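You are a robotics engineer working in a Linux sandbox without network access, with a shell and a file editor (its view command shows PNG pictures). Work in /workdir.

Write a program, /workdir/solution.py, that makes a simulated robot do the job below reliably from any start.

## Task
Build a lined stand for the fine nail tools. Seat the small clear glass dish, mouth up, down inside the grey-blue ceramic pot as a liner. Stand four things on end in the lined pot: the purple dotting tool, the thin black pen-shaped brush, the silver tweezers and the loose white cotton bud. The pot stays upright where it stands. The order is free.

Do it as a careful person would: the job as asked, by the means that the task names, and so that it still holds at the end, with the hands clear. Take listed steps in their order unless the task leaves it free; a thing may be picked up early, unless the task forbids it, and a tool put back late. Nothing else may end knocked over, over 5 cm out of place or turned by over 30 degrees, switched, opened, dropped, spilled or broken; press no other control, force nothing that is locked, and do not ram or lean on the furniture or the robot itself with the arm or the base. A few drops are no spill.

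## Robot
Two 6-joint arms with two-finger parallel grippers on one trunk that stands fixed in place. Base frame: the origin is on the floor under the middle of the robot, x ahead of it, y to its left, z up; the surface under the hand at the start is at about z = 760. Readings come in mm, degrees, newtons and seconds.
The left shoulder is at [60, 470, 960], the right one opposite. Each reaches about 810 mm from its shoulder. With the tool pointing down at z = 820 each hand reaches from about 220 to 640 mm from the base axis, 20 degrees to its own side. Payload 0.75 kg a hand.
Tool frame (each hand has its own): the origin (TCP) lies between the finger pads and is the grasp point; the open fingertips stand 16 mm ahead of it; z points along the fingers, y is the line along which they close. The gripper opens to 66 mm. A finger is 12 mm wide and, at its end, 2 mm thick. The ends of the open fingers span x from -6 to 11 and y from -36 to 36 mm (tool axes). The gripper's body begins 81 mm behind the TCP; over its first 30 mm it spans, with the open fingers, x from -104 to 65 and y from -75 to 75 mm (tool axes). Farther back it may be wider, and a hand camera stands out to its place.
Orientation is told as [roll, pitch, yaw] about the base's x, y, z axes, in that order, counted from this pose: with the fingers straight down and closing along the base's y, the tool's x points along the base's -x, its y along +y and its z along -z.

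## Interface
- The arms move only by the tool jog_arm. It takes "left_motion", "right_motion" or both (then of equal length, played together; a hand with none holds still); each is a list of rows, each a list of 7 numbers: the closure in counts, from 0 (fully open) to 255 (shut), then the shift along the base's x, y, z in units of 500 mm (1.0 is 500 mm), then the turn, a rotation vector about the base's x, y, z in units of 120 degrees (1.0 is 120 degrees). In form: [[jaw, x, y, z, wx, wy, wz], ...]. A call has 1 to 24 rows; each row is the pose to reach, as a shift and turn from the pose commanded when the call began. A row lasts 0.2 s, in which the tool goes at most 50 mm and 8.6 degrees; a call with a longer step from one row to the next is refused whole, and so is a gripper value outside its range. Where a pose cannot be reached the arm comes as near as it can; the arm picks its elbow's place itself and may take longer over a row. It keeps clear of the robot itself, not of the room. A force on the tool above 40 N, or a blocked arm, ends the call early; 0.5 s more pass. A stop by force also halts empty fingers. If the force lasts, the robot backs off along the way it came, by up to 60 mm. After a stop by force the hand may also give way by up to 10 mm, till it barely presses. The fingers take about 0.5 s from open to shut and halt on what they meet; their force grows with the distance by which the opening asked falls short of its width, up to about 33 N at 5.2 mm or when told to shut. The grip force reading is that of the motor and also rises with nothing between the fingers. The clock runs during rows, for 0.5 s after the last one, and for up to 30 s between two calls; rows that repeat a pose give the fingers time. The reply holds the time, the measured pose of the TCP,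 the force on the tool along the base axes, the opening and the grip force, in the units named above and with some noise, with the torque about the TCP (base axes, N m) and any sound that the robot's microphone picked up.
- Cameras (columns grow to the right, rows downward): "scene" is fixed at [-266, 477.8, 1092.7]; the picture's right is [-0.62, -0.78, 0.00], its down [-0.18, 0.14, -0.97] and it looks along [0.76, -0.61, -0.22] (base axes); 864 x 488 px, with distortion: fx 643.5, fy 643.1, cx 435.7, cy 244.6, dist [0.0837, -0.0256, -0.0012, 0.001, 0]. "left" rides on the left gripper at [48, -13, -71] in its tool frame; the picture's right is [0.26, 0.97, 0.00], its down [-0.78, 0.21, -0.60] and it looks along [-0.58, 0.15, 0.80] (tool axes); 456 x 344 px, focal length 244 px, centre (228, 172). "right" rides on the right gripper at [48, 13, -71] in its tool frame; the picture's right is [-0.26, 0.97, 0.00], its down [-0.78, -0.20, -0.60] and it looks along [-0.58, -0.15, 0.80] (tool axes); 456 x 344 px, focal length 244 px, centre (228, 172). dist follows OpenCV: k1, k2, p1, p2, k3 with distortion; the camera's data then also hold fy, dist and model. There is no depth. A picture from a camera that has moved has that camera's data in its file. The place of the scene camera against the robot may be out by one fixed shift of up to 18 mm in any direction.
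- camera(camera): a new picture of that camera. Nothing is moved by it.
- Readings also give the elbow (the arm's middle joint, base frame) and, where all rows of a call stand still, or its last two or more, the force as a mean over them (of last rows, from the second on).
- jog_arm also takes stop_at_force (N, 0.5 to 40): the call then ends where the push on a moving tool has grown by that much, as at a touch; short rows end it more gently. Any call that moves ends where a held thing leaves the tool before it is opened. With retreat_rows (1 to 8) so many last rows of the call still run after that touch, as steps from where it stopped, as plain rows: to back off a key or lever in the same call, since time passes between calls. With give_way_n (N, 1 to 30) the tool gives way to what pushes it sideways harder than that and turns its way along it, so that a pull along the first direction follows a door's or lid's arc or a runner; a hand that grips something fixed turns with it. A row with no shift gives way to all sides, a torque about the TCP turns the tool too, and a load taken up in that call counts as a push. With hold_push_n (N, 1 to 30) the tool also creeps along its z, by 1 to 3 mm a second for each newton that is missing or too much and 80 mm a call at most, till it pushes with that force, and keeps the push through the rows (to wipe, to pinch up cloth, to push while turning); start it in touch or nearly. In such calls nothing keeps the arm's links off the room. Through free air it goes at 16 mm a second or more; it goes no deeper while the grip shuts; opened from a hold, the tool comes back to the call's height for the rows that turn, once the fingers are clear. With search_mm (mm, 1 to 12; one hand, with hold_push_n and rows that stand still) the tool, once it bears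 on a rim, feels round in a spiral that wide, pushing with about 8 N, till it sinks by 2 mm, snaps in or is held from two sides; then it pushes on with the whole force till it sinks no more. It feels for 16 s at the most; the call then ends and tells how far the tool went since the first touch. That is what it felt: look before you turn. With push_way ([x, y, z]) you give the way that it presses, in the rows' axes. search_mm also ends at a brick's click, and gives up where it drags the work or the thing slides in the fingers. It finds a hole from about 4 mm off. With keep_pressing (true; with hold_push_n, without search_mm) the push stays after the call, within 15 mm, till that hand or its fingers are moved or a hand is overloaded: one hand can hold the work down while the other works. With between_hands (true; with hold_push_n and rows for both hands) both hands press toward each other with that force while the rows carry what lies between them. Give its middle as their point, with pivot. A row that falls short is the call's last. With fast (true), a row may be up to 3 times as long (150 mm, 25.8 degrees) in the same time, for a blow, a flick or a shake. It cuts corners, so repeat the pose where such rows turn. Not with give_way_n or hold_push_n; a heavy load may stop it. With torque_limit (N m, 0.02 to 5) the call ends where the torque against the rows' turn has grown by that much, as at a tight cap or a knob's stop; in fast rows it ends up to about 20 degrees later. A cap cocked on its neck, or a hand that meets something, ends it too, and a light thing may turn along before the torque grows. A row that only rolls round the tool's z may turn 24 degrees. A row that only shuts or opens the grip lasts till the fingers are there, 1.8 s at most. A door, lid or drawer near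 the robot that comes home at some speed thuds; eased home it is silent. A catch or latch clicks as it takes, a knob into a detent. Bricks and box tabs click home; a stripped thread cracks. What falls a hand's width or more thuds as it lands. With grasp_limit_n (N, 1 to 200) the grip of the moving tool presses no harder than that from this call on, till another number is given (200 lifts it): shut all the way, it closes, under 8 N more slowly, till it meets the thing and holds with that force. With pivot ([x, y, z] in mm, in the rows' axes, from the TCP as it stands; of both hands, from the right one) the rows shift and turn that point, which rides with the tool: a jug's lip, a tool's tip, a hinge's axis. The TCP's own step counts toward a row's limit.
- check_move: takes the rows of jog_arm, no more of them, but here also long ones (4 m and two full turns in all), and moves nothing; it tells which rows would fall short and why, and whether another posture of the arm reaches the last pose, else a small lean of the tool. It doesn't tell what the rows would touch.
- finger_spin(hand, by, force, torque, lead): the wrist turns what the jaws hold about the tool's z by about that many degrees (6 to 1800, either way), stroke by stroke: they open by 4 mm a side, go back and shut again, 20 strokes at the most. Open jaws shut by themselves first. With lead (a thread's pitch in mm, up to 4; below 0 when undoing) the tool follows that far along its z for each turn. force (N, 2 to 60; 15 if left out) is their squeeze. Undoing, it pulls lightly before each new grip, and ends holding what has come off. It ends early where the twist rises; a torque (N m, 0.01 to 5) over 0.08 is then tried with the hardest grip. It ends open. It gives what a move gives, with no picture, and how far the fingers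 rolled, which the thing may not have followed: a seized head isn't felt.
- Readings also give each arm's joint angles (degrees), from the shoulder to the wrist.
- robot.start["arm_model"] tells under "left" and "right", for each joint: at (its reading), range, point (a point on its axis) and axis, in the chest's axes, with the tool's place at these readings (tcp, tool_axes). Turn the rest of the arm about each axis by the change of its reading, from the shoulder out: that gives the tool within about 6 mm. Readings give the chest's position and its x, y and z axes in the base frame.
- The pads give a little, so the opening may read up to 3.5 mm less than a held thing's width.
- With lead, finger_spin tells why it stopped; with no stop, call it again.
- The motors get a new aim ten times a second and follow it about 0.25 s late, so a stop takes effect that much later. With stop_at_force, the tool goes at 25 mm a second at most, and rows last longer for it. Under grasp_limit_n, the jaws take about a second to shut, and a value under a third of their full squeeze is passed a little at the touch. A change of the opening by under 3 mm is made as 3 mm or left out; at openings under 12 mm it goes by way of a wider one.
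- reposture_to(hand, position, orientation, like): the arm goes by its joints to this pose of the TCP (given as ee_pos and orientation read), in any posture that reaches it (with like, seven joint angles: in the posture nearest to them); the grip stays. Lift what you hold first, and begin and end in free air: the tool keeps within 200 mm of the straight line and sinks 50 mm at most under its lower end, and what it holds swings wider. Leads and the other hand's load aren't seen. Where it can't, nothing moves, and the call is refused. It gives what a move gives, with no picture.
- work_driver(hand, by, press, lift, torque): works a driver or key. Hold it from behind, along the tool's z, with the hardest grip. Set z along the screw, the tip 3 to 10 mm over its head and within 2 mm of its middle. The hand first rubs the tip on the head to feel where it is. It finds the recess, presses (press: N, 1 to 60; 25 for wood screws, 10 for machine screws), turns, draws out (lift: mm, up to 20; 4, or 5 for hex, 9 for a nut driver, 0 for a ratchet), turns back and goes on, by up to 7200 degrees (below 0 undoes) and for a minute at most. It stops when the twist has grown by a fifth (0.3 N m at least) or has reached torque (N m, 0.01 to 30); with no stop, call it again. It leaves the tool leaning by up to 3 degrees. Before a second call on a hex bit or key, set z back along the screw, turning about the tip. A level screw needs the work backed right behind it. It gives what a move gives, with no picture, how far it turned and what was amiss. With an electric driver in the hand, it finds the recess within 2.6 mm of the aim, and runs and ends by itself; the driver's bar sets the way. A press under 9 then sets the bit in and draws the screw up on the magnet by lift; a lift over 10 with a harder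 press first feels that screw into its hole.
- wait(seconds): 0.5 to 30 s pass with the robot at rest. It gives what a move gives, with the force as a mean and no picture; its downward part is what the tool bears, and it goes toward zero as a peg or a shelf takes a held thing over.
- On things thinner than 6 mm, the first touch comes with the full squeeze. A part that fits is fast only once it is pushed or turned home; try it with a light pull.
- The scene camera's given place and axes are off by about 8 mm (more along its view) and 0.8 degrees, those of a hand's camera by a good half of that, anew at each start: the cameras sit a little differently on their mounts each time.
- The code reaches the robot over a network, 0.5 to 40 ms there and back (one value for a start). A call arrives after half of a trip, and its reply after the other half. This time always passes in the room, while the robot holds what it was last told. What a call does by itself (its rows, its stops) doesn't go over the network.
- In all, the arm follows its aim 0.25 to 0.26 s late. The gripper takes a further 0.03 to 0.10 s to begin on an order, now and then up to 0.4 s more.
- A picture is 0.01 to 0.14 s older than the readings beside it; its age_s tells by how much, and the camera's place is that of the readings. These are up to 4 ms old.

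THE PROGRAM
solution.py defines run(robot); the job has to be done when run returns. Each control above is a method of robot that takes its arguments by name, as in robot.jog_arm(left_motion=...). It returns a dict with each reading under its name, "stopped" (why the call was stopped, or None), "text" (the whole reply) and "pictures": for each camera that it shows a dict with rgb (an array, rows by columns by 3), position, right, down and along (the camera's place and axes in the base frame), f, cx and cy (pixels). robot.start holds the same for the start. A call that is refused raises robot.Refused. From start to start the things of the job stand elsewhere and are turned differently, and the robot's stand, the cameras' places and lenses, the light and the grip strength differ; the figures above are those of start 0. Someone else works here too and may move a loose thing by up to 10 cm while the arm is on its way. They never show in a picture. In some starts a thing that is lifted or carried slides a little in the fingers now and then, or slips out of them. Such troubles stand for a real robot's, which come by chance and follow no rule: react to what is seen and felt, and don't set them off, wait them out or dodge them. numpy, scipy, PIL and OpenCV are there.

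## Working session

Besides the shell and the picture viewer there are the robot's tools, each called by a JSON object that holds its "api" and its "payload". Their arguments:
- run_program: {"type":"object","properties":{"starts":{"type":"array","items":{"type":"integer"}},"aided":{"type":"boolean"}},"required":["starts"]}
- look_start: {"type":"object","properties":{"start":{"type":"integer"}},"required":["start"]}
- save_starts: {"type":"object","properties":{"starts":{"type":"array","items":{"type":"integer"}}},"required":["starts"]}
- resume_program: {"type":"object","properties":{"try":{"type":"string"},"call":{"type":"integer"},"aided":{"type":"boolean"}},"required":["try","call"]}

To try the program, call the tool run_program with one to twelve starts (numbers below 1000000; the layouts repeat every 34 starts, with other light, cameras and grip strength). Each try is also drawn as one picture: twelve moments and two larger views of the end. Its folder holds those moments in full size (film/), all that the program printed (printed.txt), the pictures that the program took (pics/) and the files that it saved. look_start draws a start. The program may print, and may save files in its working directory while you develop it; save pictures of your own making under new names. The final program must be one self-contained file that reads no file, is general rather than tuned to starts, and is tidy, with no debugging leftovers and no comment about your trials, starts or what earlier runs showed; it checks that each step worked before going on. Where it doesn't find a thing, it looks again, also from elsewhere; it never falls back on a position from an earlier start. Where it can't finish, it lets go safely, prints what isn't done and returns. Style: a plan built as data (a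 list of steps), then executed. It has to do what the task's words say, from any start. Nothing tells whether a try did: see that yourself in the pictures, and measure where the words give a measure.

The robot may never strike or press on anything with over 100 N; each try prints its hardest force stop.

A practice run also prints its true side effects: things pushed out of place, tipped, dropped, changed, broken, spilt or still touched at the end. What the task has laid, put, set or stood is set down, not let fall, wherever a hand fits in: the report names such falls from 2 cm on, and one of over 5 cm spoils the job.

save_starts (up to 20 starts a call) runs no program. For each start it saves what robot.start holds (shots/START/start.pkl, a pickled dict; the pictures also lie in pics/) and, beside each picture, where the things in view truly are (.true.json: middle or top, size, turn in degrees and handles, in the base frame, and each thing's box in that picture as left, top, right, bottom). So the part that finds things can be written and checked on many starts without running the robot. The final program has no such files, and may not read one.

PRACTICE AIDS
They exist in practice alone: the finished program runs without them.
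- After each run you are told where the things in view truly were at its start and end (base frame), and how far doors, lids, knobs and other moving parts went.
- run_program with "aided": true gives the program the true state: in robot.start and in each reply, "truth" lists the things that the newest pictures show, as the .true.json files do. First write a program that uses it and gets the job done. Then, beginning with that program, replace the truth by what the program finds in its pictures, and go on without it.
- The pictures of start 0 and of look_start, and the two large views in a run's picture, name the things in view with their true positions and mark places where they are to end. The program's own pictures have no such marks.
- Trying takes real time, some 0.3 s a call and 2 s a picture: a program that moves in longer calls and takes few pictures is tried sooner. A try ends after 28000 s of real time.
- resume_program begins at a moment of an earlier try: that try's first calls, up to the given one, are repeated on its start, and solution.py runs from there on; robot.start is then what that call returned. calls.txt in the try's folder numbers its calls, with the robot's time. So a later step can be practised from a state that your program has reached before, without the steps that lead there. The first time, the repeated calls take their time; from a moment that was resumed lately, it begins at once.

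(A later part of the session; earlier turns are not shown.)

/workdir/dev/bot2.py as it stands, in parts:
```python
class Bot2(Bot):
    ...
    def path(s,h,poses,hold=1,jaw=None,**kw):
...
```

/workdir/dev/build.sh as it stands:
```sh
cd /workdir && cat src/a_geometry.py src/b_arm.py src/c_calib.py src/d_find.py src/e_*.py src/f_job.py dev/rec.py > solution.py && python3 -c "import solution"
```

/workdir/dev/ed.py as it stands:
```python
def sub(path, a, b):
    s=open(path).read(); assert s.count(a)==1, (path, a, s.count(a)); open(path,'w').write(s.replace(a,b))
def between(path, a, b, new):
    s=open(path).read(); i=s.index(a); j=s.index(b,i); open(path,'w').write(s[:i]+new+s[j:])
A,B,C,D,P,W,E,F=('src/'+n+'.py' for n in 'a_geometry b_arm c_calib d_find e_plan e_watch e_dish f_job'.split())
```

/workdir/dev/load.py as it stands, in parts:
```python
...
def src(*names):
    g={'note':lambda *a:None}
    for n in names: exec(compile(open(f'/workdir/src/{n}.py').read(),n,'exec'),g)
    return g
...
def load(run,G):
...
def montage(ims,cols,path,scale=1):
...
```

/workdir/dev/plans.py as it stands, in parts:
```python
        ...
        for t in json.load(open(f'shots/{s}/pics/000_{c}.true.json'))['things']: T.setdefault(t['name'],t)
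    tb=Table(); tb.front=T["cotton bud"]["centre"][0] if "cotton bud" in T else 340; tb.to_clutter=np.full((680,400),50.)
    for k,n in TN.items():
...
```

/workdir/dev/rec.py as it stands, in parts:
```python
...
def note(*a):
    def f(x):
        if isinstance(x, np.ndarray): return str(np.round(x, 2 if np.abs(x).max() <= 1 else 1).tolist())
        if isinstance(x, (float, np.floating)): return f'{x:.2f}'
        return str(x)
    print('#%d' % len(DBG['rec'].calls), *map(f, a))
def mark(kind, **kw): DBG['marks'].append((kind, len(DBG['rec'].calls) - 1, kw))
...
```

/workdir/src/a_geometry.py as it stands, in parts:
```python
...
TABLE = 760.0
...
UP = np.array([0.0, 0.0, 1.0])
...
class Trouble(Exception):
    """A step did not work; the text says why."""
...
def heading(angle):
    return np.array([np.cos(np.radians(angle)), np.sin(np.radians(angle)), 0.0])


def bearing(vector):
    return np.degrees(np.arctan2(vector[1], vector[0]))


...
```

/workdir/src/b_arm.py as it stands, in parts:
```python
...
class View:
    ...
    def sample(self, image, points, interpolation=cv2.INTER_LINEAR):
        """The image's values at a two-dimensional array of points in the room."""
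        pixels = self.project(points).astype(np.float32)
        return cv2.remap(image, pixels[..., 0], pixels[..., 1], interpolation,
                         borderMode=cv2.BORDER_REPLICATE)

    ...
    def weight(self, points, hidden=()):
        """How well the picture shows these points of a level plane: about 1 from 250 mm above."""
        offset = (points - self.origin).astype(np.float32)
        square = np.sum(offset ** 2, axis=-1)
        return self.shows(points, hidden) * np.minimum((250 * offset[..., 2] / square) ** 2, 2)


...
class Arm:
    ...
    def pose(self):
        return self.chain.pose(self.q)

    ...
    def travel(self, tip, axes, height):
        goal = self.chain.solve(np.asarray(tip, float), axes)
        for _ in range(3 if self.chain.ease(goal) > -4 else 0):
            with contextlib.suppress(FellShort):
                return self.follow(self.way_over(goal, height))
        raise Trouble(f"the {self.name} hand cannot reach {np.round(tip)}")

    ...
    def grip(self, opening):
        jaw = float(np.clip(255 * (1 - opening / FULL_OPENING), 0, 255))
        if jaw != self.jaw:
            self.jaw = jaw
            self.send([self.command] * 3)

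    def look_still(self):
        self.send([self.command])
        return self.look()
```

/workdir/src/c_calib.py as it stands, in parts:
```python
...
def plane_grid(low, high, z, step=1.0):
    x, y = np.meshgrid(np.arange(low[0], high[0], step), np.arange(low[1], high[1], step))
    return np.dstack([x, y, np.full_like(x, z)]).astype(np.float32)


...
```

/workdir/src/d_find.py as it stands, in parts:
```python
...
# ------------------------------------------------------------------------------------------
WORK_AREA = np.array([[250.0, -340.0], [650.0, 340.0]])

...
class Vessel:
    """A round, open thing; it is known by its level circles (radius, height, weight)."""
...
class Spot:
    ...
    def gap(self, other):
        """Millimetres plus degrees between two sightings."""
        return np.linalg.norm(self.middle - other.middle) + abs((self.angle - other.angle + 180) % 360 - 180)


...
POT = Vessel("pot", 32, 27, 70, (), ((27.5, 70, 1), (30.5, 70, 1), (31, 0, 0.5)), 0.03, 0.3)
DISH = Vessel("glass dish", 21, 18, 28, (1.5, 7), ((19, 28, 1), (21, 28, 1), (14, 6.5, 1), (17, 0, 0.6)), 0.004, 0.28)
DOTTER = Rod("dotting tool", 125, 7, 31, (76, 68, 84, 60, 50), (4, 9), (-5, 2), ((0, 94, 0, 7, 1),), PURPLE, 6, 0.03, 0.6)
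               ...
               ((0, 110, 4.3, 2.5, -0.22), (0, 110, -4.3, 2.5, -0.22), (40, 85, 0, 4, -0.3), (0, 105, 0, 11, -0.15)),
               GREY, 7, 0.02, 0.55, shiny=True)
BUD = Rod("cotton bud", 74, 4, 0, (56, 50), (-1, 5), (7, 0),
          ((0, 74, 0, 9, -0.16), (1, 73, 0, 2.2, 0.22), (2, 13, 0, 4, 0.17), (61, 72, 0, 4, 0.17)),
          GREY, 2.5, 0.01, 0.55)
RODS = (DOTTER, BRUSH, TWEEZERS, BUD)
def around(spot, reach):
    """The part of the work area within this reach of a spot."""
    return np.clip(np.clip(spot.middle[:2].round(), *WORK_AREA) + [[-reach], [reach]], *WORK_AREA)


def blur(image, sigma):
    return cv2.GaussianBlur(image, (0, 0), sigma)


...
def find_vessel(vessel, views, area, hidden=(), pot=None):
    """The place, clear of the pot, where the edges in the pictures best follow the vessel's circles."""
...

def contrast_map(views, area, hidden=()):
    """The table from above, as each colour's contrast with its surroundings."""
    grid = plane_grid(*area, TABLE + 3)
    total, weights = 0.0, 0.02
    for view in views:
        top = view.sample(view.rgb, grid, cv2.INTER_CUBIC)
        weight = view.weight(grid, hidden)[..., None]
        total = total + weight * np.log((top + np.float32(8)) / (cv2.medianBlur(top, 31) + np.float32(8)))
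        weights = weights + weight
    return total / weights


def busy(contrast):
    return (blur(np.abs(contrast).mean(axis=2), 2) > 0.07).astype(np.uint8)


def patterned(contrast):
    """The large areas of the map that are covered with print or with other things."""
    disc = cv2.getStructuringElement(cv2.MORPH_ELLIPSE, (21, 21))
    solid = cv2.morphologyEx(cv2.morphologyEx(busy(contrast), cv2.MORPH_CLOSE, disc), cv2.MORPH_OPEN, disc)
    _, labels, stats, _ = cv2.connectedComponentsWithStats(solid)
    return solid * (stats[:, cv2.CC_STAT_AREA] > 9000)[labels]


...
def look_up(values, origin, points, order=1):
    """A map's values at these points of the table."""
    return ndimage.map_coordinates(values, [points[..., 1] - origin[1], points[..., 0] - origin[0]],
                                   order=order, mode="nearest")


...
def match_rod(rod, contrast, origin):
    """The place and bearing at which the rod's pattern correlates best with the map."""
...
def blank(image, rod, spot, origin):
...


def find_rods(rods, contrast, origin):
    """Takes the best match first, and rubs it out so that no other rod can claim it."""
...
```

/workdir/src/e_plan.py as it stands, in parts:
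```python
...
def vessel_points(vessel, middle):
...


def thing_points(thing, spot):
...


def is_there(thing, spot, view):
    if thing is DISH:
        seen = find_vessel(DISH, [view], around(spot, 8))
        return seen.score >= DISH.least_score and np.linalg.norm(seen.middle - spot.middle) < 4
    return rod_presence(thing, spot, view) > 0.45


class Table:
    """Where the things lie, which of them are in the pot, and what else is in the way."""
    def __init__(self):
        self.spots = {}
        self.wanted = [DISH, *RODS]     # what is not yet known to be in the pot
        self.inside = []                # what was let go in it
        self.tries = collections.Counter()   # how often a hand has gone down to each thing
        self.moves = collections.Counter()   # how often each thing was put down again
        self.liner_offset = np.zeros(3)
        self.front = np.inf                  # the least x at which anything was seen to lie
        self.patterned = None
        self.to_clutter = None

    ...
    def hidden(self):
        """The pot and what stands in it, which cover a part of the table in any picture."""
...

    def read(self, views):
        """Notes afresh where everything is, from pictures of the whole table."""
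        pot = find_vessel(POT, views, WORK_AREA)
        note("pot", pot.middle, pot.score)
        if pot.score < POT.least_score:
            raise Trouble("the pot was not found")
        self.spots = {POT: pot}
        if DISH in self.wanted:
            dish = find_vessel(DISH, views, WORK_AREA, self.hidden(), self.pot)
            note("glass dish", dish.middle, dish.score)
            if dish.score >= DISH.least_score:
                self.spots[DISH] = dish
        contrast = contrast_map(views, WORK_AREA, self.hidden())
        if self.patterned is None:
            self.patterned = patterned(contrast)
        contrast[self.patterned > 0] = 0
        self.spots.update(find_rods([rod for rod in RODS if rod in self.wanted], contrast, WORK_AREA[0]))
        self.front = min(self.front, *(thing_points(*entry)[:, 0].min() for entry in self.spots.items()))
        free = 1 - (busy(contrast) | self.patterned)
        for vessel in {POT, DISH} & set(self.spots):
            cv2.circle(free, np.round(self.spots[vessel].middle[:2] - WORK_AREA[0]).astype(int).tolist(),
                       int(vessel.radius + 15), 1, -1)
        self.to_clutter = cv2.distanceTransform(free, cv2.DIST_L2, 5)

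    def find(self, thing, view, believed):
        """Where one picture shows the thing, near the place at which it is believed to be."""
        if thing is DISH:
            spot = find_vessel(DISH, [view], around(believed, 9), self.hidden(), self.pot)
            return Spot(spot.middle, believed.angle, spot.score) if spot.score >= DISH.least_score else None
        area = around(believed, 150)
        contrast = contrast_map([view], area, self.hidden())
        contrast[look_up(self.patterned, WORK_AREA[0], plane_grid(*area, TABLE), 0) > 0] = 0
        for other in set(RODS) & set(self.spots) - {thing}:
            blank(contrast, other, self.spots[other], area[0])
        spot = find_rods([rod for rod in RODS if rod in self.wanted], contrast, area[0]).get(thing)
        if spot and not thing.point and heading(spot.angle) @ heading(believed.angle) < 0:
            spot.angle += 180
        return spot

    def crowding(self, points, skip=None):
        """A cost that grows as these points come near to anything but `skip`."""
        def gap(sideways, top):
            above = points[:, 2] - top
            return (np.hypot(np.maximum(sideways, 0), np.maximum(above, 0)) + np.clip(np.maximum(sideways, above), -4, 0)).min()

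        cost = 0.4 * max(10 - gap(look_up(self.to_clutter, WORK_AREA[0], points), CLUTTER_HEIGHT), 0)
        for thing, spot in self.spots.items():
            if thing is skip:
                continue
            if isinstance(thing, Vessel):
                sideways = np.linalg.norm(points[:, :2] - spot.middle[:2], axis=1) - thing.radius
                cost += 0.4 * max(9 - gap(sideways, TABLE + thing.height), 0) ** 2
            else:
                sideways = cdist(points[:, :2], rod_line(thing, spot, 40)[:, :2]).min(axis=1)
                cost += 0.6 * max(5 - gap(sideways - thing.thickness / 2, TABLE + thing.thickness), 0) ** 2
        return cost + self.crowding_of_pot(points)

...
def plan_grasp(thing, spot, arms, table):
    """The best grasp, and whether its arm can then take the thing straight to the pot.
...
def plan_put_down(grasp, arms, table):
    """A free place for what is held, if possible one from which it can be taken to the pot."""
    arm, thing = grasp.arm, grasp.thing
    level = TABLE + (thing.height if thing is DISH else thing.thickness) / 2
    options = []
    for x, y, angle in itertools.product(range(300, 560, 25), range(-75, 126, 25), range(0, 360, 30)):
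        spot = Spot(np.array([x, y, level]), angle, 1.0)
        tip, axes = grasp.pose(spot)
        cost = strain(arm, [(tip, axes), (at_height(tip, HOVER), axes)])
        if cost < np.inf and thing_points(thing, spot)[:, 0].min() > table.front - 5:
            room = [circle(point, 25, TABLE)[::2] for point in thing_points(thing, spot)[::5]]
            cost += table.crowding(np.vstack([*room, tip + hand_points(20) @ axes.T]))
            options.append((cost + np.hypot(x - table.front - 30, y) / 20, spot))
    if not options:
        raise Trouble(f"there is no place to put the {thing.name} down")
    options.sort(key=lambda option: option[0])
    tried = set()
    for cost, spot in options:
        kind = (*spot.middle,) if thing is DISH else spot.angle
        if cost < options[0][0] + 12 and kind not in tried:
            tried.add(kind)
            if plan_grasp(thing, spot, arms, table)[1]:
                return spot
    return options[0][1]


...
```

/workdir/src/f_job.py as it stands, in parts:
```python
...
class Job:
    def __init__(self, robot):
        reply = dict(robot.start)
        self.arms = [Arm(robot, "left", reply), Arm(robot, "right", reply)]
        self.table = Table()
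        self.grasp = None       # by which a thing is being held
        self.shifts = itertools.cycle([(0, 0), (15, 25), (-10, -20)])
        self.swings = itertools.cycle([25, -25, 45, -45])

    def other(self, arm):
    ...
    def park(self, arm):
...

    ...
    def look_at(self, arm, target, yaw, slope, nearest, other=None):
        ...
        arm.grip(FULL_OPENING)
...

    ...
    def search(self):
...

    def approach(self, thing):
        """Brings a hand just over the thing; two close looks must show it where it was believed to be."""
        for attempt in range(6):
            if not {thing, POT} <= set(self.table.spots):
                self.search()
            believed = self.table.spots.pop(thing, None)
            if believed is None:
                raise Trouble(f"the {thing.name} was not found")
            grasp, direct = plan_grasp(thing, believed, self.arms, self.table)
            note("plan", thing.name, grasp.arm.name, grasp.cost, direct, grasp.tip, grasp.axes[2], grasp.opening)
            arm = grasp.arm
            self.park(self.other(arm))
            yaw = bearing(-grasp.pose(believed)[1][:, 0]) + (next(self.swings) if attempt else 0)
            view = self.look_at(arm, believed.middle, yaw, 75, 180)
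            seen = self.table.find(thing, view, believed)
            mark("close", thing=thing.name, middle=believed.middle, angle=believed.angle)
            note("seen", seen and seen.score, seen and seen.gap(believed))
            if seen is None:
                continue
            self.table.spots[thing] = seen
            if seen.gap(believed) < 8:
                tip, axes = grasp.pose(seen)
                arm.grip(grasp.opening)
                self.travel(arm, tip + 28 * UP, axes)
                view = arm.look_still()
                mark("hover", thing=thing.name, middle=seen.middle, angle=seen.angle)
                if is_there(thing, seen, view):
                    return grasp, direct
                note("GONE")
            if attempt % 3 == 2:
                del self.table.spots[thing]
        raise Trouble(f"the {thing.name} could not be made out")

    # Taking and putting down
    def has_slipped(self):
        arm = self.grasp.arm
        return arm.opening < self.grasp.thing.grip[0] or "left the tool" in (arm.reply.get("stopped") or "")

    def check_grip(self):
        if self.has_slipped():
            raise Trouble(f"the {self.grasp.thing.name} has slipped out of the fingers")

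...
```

```bash
cd /workdir && python3 - <<'EOF'
exec(open('dev/ed.py').read())
between(P,'''    def find(self, thing, view, believed):''','''    def crowding(self''','''    def refine(self, thing, view, believed):
        """Where one picture from close by shows the thing, if that is about where it is believed to be."""
        if thing is DISH:
            seen = find_vessel(DISH, [view], around(believed, 10), self.hidden(), self.pot)
            seen.angle = believed.angle
        else:
            area = around(believed, 90)
            contrast = contrast_map([view], area, self.hidden())
            contrast[look_up(self.patterned, WORK_AREA[0], plane_grid(*area, TABLE), 0) > 0] = 0
            for other in set(RODS) & set(self.spots) - {thing}:
                blank(contrast, other, self.spots[other], area[0])
            seen = match_rod(thing, contrast, area[0])
            if not thing.point and heading(seen.angle) @ heading(believed.angle) < 0:
                seen.angle += 180
        note("seen", seen.score, seen.gap(believed))
        return seen if seen.score >= thing.least_score and seen.gap(believed) < 8 else None

''')
between(F,'''    def approach(self, thing):''','''    # Taking and putting down''','''    def approach(self, thing):
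        """Brings a hand just over the thing, which two close looks or a fresh search must show unmoved."""
        doubted = None
        for _ in range(4):
            if not {thing, POT} <= set(self.table.spots):
                self.search()
            believed = self.table.spots.pop(thing, None)
            if believed is None:
                raise Trouble(f"the {thing.name} was not found")
            unmoved = doubted is not None and believed.gap(doubted) % 180 < 8
            grasp, direct = plan_grasp(thing, believed, self.arms, self.table)
            note("plan", thing.name, grasp.arm.name, grasp.cost, direct, grasp.tip, grasp.axes[2], grasp.opening)
            arm = grasp.arm
            self.park(self.other(arm))
            view = self.look_at(arm, believed.middle, bearing(-grasp.pose(believed)[1][:, 0]), 75, 180)
            mark("close", thing=thing.name, middle=believed.middle, angle=believed.angle)
            spot = self.table.refine(thing, view, believed) or (believed if unmoved else None)
            if spot:
                tip, axes = grasp.pose(spot)
                arm.grip(grasp.opening)
                self.travel(arm, tip + 28 * UP, axes)
                view = arm.look_still()
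                mark("hover", thing=thing.name, middle=spot.middle, angle=spot.angle)
                if is_there(thing, spot, view) or unmoved:
                    self.table.spots[thing] = spot
                    return grasp, direct
                note("GONE")
            doubted = believed
        raise Trouble(f"the {thing.name} could not be made out")

''')
sub(F,'''        self.swings = itertools.cycle([25, -25, 45, -45])
''','')
sub(F,"believed.gap(doubted) % 180 < 8","np.linalg.norm(believed.middle - doubted.middle) < 6")
EOF
sh dev/build.sh; grep -n "table.find\|\.find(" src/*.py dev/*.py | head
```

```text
(no output)
```

```bash
cd /workdir && cat > dev/fp.py <<'EOF'
"""false positive level of the finders when the true things are blanked"""
import sys,glob; sys.path.insert(0,'dev')
from load import *
from multiprocessing import Pool
def one(run):
    G=src('a_geometry','b_arm','c_calib','d_find','e_dish','e_plan')
    G['WORK_AREA'][:]=[[250,-430],[680,430]]
    globals().update(G)
    cv2.setNumThreads(1)
    arms,views,dbg,calls,start=load(run,G)
    vs=views[:6]+views[9:15]
    t=Table(); t.read(vs)
    true=[t.spots[k].score if k in t.spots else 0 for k in (POT,DISH,*RODS)]
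    c=contrast_map(vs,WORK_AREA,t.hidden()); c[t.patterned>0]=0
    for r in RODS:
        if r in t.spots: blank(c,r,t.spots[r],WORK_AREA[0])
    f=[find_vessel(POT,vs,WORK_AREA,t.hidden(),t.pot),find_vessel(DISH,vs,WORK_AREA,t.hidden()+[vessel_points(Vessel('',30,0,40,(),(),0,0),t.spots[DISH].middle)],t.pot)]+[match_rod(r,c,WORK_AREA[0]) for r in RODS]
    return true,[s.score for s in f],[np.round(s.middle[:2]).tolist() for s in f]
if __name__=='__main__':
    R=Pool(4).map(one,sys.argv[1:])
    T=np.array([r[0] for r in R]); F=np.array([r[1] for r in R])
    for j,n in enumerate('pot dish dotter brush tweez bud'.split()):
        o=np.argsort(-F[:,j])[:3]
        print(n,'true',np.round(np.sort(T[:,j])[:4],2),'false',[(round(F[i,j],2),sys.argv[1+i][-2:],R[i][2][j]) for i in o])
EOF
nproc; time python3 dev/fp.py runs/014* runs/013* runs/012* runs/009*
```

```text
2
pot true [0.46 0.46 0.49 0.5 ] false [(np.float64(0.17), 't5', [567.0, 228.0]), (np.float64(0.17), '28', [578.0, 213.0]), (np.float64(0.17), '25', [569.0, 228.0])]
dish true [0.41 0.45 0.46 0.46] false [(np.float64(0.29), '33', [546.0, -203.0]), (np.float64(0.27), '17', [568.0, -273.0]), (np.float64(0.27), 't9', [549.0, -148.0])]
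dotter true [0.93 0.94 0.94 0.94] false [(np.float64(0.37), 't6', [570.0, 357.0]), (np.float64(0.36), '23', [618.0, 313.0]), (np.float64(0.36), '28', [577.0, 354.0])]
brush true [0.84 0.84 0.84 0.84] false [(np.float64(0.47), '16', [267.0, 380.0]), (np.float64(0.46), '32', [270.0, -368.0]), (np.float64(0.44), '22', [267.0, 367.0])]
tweez true [0.63 0.68 0.69 0.7 ] false [(np.float64(0.72), '23', [269.0, -402.0]), (np.float64(0.71), '29', [263.0, -374.0]), (np.float64(0.7), '32', [271.0, -404.0])]
bud true [0.74 0.75 0.78 0.79] false [(np.float64(0.6), 't4', [328.0, -226.0]), (np.float64(0.58), '30', [271.0, -343.0]), (np.float64(0.56), 't3', [279.0, 19.0])]
real	6m43.115s
user	12m57.931s
sys	0m15.640s
```

```bash
cd /workdir && cat > dev/cm.py <<'EOF'
import sys,glob; sys.path.insert(0,'dev')
from load import *
G=src('a_geometry','b_arm','c_calib','d_find','e_dish','e_plan')
G['WORK_AREA'][:]=[[250,-420],[650,420]]
globals().update(G)
ims=[];ims2=[]
for run in sys.argv[1:]:
    arms,views,dbg,calls,start=load(run,G)
    vs=views[:6]+views[9:15]
    c=contrast_map(vs,WORK_AREA)
    ims.append(np.clip(128+c*300,0,255).astype(np.uint8)[:,:200])
    grid=plane_grid(*WORK_AREA,763); t=0;w=0.02
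    for v in vs:
        ww=v.weight(grid)[...,None]; t=t+ww*v.sample(v.rgb,grid); w=w+ww
    ims.append((t/w).astype(np.uint8)[:,:200])
montage(ims,8,'dev/m0.png')
EOF
python3 dev/cm.py runs/014_start23 runs/009_start29 runs/012_start4 runs/009_start3
```

```text
(no output)
```

View /workdir/dev/m0.png

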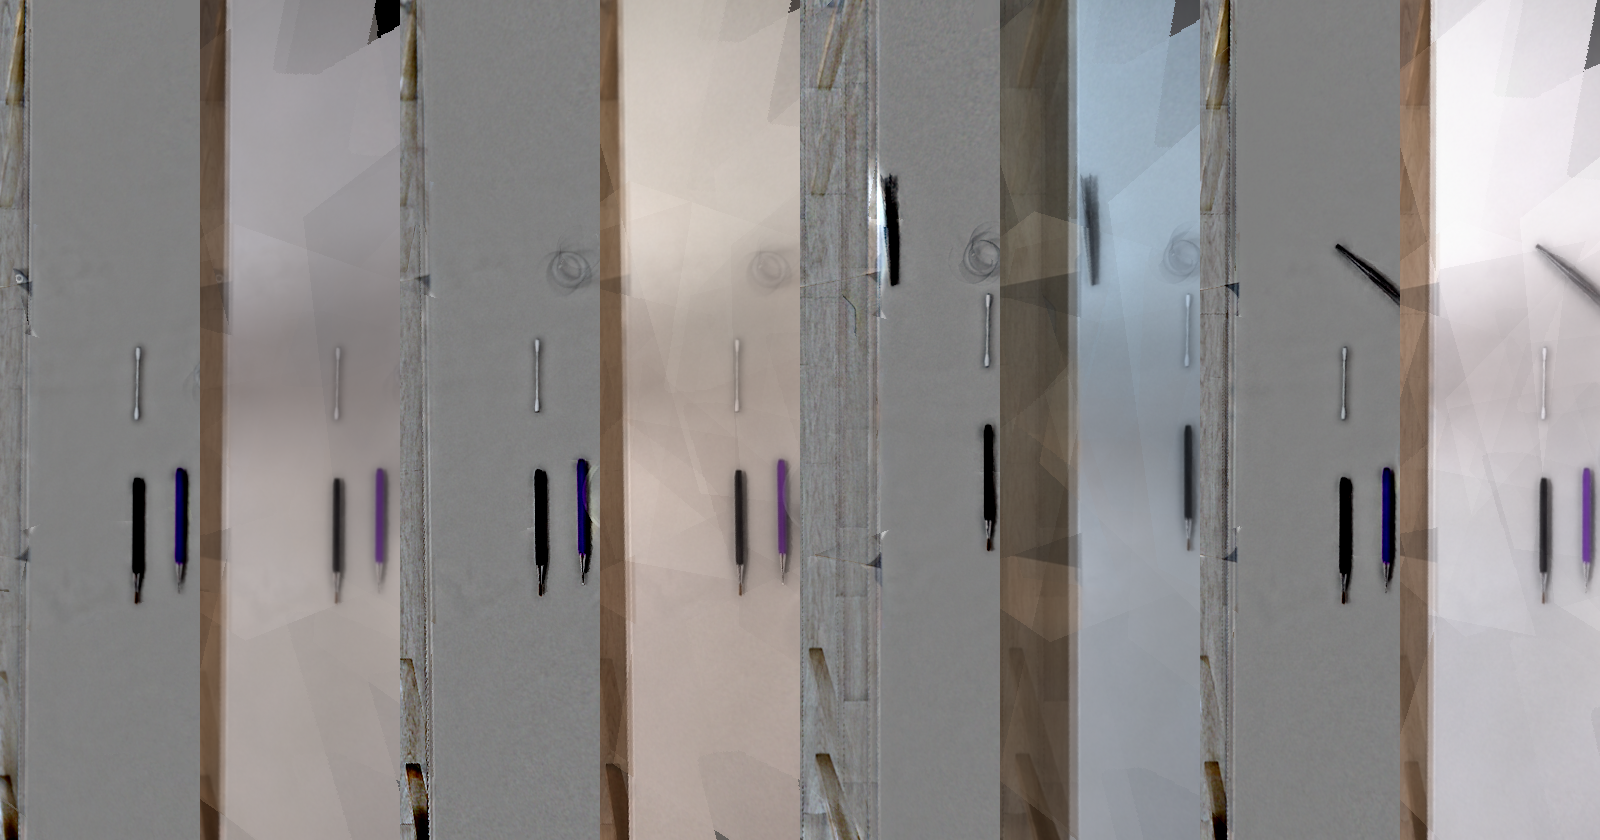

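```bash
cd /workdir && python3 - <<'EOF'
exec(open('dev/ed.py').read())
sub(D,"WORK_AREA = np.array([[250.0, -340.0], [650.0, 340.0]])","WORK_AREA = np.array([[230.0, -400.0], [650.0, 400.0]])")
sub(D,'''def contrast_map(views, area, hidden=()):''','''def front_edge(views):
    """The x at which the table begins."""
    grid = plane_grid((200, -300), (400, 300), TABLE)
    steps, weights = 0.0, 0.02
    for view in views:
        weight = view.weight(grid)
        steps = steps + weight * cv2.Scharr(blur(view.sample(view.shade, grid), 2), -1, 1, 0)
        weights = weights + weight
    return grid[0, np.argmax(np.abs(np.median(steps / weights, axis=0))), 0]


def contrast_map(views, area, hidden=()):''')
sub(D,"0.004, 0.28)","0.004, 0.34)")
sub(P,"return seen.score >= DISH.least_score and np.linalg.norm(seen.middle - spot.middle) < 4","return seen.score >= 0.8 * DISH.least_score and np.linalg.norm(seen.middle - spot.middle) < 4")
sub(P,'''        self.front = np.inf                  # the least x at which anything was seen to lie
        self.patterned = None
''','''        self.front = None
        self.blind = None                    # where no rod is looked for: off the table, or on print
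''')
sub(P,'''        if self.patterned is None:
            self.patterned = patterned(contrast)
        contrast[self.patterned > 0] = 0
        self.spots.update(find_rods([rod for rod in RODS if rod in self.wanted], contrast, WORK_AREA[0]))
        self.front = min(self.front, *(thing_points(*entry)[:, 0].min() for entry in self.spots.items()))
        free = 1 - (busy(contrast) | self.patterned)
''','''        if self.front is None:
            self.front = front_edge(views)
            note("front", self.front)
        contrast[:, np.arange(*WORK_AREA[:, 0]) < self.front + 4] = 0
        if self.patterned is None:
            self.patterned = patterned(contrast)
        contrast[self.patterned > 0] = 0
        self.spots.update(find_rods([rod for rod in RODS if rod in self.wanted], contrast, WORK_AREA[0]))
        free = 1 - (busy(contrast) | self.patterned)
''')
sub(P,'''        self.blind = None                    # where no rod is looked for: off the table, or on print
''','''        self.patterned = None
''')
sub(P,"thing_points(thing, spot)[:, 0].min() > table.front - 5:","thing_points(thing, spot)[:, 0].min() > table.front + 35:")
sub(P,"np.hypot(x - table.front - 30, y) / 20","np.hypot(x - table.front - 110, y) / 20")
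EOF
sed -i 's/^    G\[.WORK_AREA.\].*$//; s/c\[t.patterned>0\]=0/c[t.patterned>0]=0; c[:,:max(int(t.front+4-230),0)]=0; print(run[-2:],t.front,end=" ")/; s/Pool(4)/Pool(2)/' dev/fp.py; sed -i 's/tb.front=T\["cotton bud"\]\["centre"\]\[0\] if "cotton bud" in T else 340; tb.to_clutter=np.full((680,400),50.)/tb.front=T["cotton bud"]["centre"][0]-110 if "cotton bud" in T else 280; tb.to_clutter=np.full((800,420),50.)/' dev/plans.py; time python3 dev/fp.py runs/014_start{23,9,25,30,28} runs/009_start{29,3,33} runs/012_start4 runs/013_start{16,17,18}
```

```text
25 232.0 30 271.0 28 247.0 29 272.0 t4 319.0 16 277.0 23 273.0 t9 242.0 t3 279.0 33 240.0 17 243.0 18 230.0 pot true [0.46 0.51 0.52 0.53] false [(np.float64(0.17), '28', [578.0, 213.0]), (np.float64(0.17), '25', [569.0, 228.0]), (np.float64(0.16), 't9', [571.0, 227.0])]
dish true [0.41 0.45 0.46 0.46] false [(np.float64(0.29), '33', [546.0, -203.0]), (np.float64(0.27), '17', [568.0, -273.0]), (np.float64(0.27), 't9', [548.0, -148.0])]
dotter true [0.93 0.94 0.94 0.94] false [(np.float64(0.36), '28', [577.0, 354.0]), (np.float64(0.35), '18', [567.0, 367.0]), (np.float64(0.25), '17', [562.0, 367.0])]
brush true [0.84 0.84 0.85 0.85] false [(np.float64(0.35), '18', [507.0, 5.0]), (np.float64(0.34), 't9', [508.0, 11.0]), (np.float64(0.33), '23', [554.0, -43.0])]
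tweez true [0.63 0.73 0.73 0.76] false [(np.float64(0.57), '25', [619.0, -280.0]), (np.float64(0.56), '28', [622.0, -298.0]), (np.float64(0.55), 't9', [619.0, -279.0])]
bud true [0.79 0.79 0.79 0.8 ] false [(np.float64(0.55), '29', [279.0, 37.0]), (np.float64(0.53), 't4', [328.0, -231.0]), (np.float64(0.52), '16', [285.0, -227.0])]
real	2m32.581s
user	4m52.693s
sys	0m5.135s
```

```bash
cd /workdir && python3 - <<'EOF'
exec(open('dev/ed.py').read())
sub(D,"GREY, 7, 0.02, 0.55, shiny=True)","GREY, 7, 0.02, 0.6, shiny=True)")
sub(D,"GREY, 2.5, 0.01, 0.55)","GREY, 2.5, 0.01, 0.62)")
sub(P,"seen.score >= thing.least_score and seen.gap","seen.score >= 0.9 * thing.least_score and seen.gap")
sub(P,"self.front + 4]","self.front + 5]")
EOF
sh dev/build.sh; time python3 dev/plans.py $(seq 0 33) | cut -c1-130
```

```text
0 gl l7 d26 @311|co l0 y-60 w89@251|tw r0 y15 w90@278|br l0 y15 w89@281|do l0 L268 y-15 w104@251 3s
1 gl l0 d26 @311|co l0 y-60 w89@251|tw r1 y30 w105@248|br l0 y15 w89@281|do l0 L268 y-15 w104@251 3s
2 gl l0 d26 @311|co l0 y-60 w89@251|tw r0 y30 w105@248|br l0 y15 w74@311|do l0 L268 y0 w89@281 3s
3 gl l13 d27 @311|co l0 y-60 w89@251|tw r1 y30 w105@248|br l0 y15 w74@311|do l0 L268 y-15 w104@251 3s
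4 gl r0 d19 @248|co r0 y60 w90@248|tw r1 y15 w90@278|br l0 y-15 w104@251|do l0 L268 y-15 w104@251 3s
5 gl l0 d26 @311|co r0 y75 w90@248|tw r3 y15 w105@248|br l0 y15 w89@281|do l0 L268 y-15 w104@251 3s
6 gl l14 d27 @341|co l0 y-60 w89@251|tw r0 y30 w105@248|br l0 y15 w89@281|do l0 L268 y-15 w104@251 4s
7 gl l0 d26 @311|co l0 y-60 w89@251|tw r0 y30 w105@248|br l0 y15 w89@281|do l0 L268 y-15 w104@251 2s
8 gl l15 d27 @341|co l0 y-60 w89@251|tw r0 y30 w105@248|br l0 y15 w89@281|do l3 L268 y-15 w104@251 4s
9 gl l0 d26 @281|co l0 y-60 w89@251|tw r0 y75 w90@248|br l0 y15 w74@311|do l4 L268 y-15 w104@251 3s
10 gl l0 d26 @281|co l0 y-60 w89@251|tw r0 y75 w90@248|br l0 y15 w74@311|do l3 L268 y0 w89@281 3s
11 gl l0 d26 @341|co l0 y-60 w89@251|tw r0 y75 w90@248|br l0 y15 w74@311|do l7 r-10 L268 y0 w89@281 3s
12 gl r0 RELAY l True d25 @371|co l0 y-60 w89@251|tw l4 y-15 w89@251|br l0 y15 w74@311|do l0 L268 y0 w89@251 7s
13 gl r0 d15 @278|co l0 y-60 w89@251|tw r0 y15 w90@278|br l0 y15 w74@311|do l0 L268 y-15 w104@251 4s
14 gl l0 d26 @311|co l0 y-60 w89@251|tw r0 y30 w105@248|br l0 y15 w89@281|do l0 L268 y-15 w104@251 3s
15 gl l0 d26 @371|co l0 y-60 w89@251|tw r0 y30 w105@248|br l0 y15 w74@311|do l0 L268 y-15 w104@251 3s
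16 gl l12 d27 @311|co l0 y-60 w89@251|tw r0 y15 w90@278|br l0 y15 w74@311|do l0 L268 y-15 w104@251 4s
17 gl l3 d26 @311|co l0 y-60 w89@251|tw r0 y30 w105@248|br l0 y15 w89@281|do l0 L268 y-15 w104@251 3s
18 gl r0 d26 @338|co l0 y-60 w89@251|tw r0 y0 w90@278|br l0 y0 w89@281|do l0 L268 y-15 w104@251 3s
19 gl r0 d26 @338|co r0 y60 w90@248|tw r0 y0 w90@278|br l0 y0 w89@281|do l0 L268 y-15 w104@251 3s
20 gl r0 d24 @368|co r0 y60 w90@248|tw r0 y15 w90@278|br l0 y0 w89@281|do l0 L268 y-15 w104@251 3s
21 gl l2 d26 @311|co l0 y-60 w89@251|tw r0 y15 w90@278|br l0 y15 w74@311|do l0 L268 y-15 w104@251 3s
22 gl l7 d25 @311|co l0 y-60 w89@251|tw r5 y30 w105@248|br l0 y15 w74@311|do l5 r-10 L268 y-15 w104@251 3s
23 gl l11 d27 @371|co l0 y-60 w89@251|tw r0 y15 w90@278|br l0 y15 w74@311|do l0 L268 y-15 w104@251 4s
24 gl l0 d26 @371|co l0 y-60 w89@251|tw r0 y30 w105@248|br l0 y15 w89@281|do l0 L268 y-15 w104@251 3s
25 gl l0 d26 @311|co l0 y-60 w89@251|tw r0 y30 w105@248|br l0 y15 w89@281|do l0 L268 y-15 w104@251 3s
26 gl l1 d26 @311|co r0 y75 w90@248|tw r0 y30 w105@248|br l0 y15 w89@281|do l4 r-10 L268 y-15 w104@251 3s
27 gl r0 RELAY l True d26 @341|co l0 y-60 w89@251|tw r2 y60 w90@248|br l0 y15 w74@311|do l0 L268 y-15 w104@251 6s
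28 gl l2 d26 @311|co l0 y-60 w89@251|tw r5 y30 w105@248|br l0 y15 w74@311|do l0 L268 y-15 w104@251 3s
29 gl r0 RELAY l True d26 @341|co l0 y-60 w89@251|tw r0 y30 w105@248|br l0 y15 w74@311|do l10 r-20 L268 y-15 w104@251 5s
30 gl l0 d26 @281|co l0 y-60 w89@251|tw r2 y60 w90@248|br l0 y15 w74@311|do l0 L268 y0 w89@251 2s
31 gl r0 d26 @278|co l26 y-60 w89@251|tw l0 y-15 w104@251|br l0 y15 w89@281|do l0 L268 y-15 w104@251 3s
32 gl r0 d19 @248|co l0 y-60 w89@251|tw r0 y15 w90@278|br l0 y0 w89@281|do l0 L268 y-15 w104@251 4s
33 gl l0 d26 @311|co l0 y-60 w89@251|tw r0 y30 w105@248|br l0 y15 w74@311|do l4 r-10 L268 y-15 w104@251 2s
real	1m53.236s
user	1m50.340s
sys	0m0.152s
```

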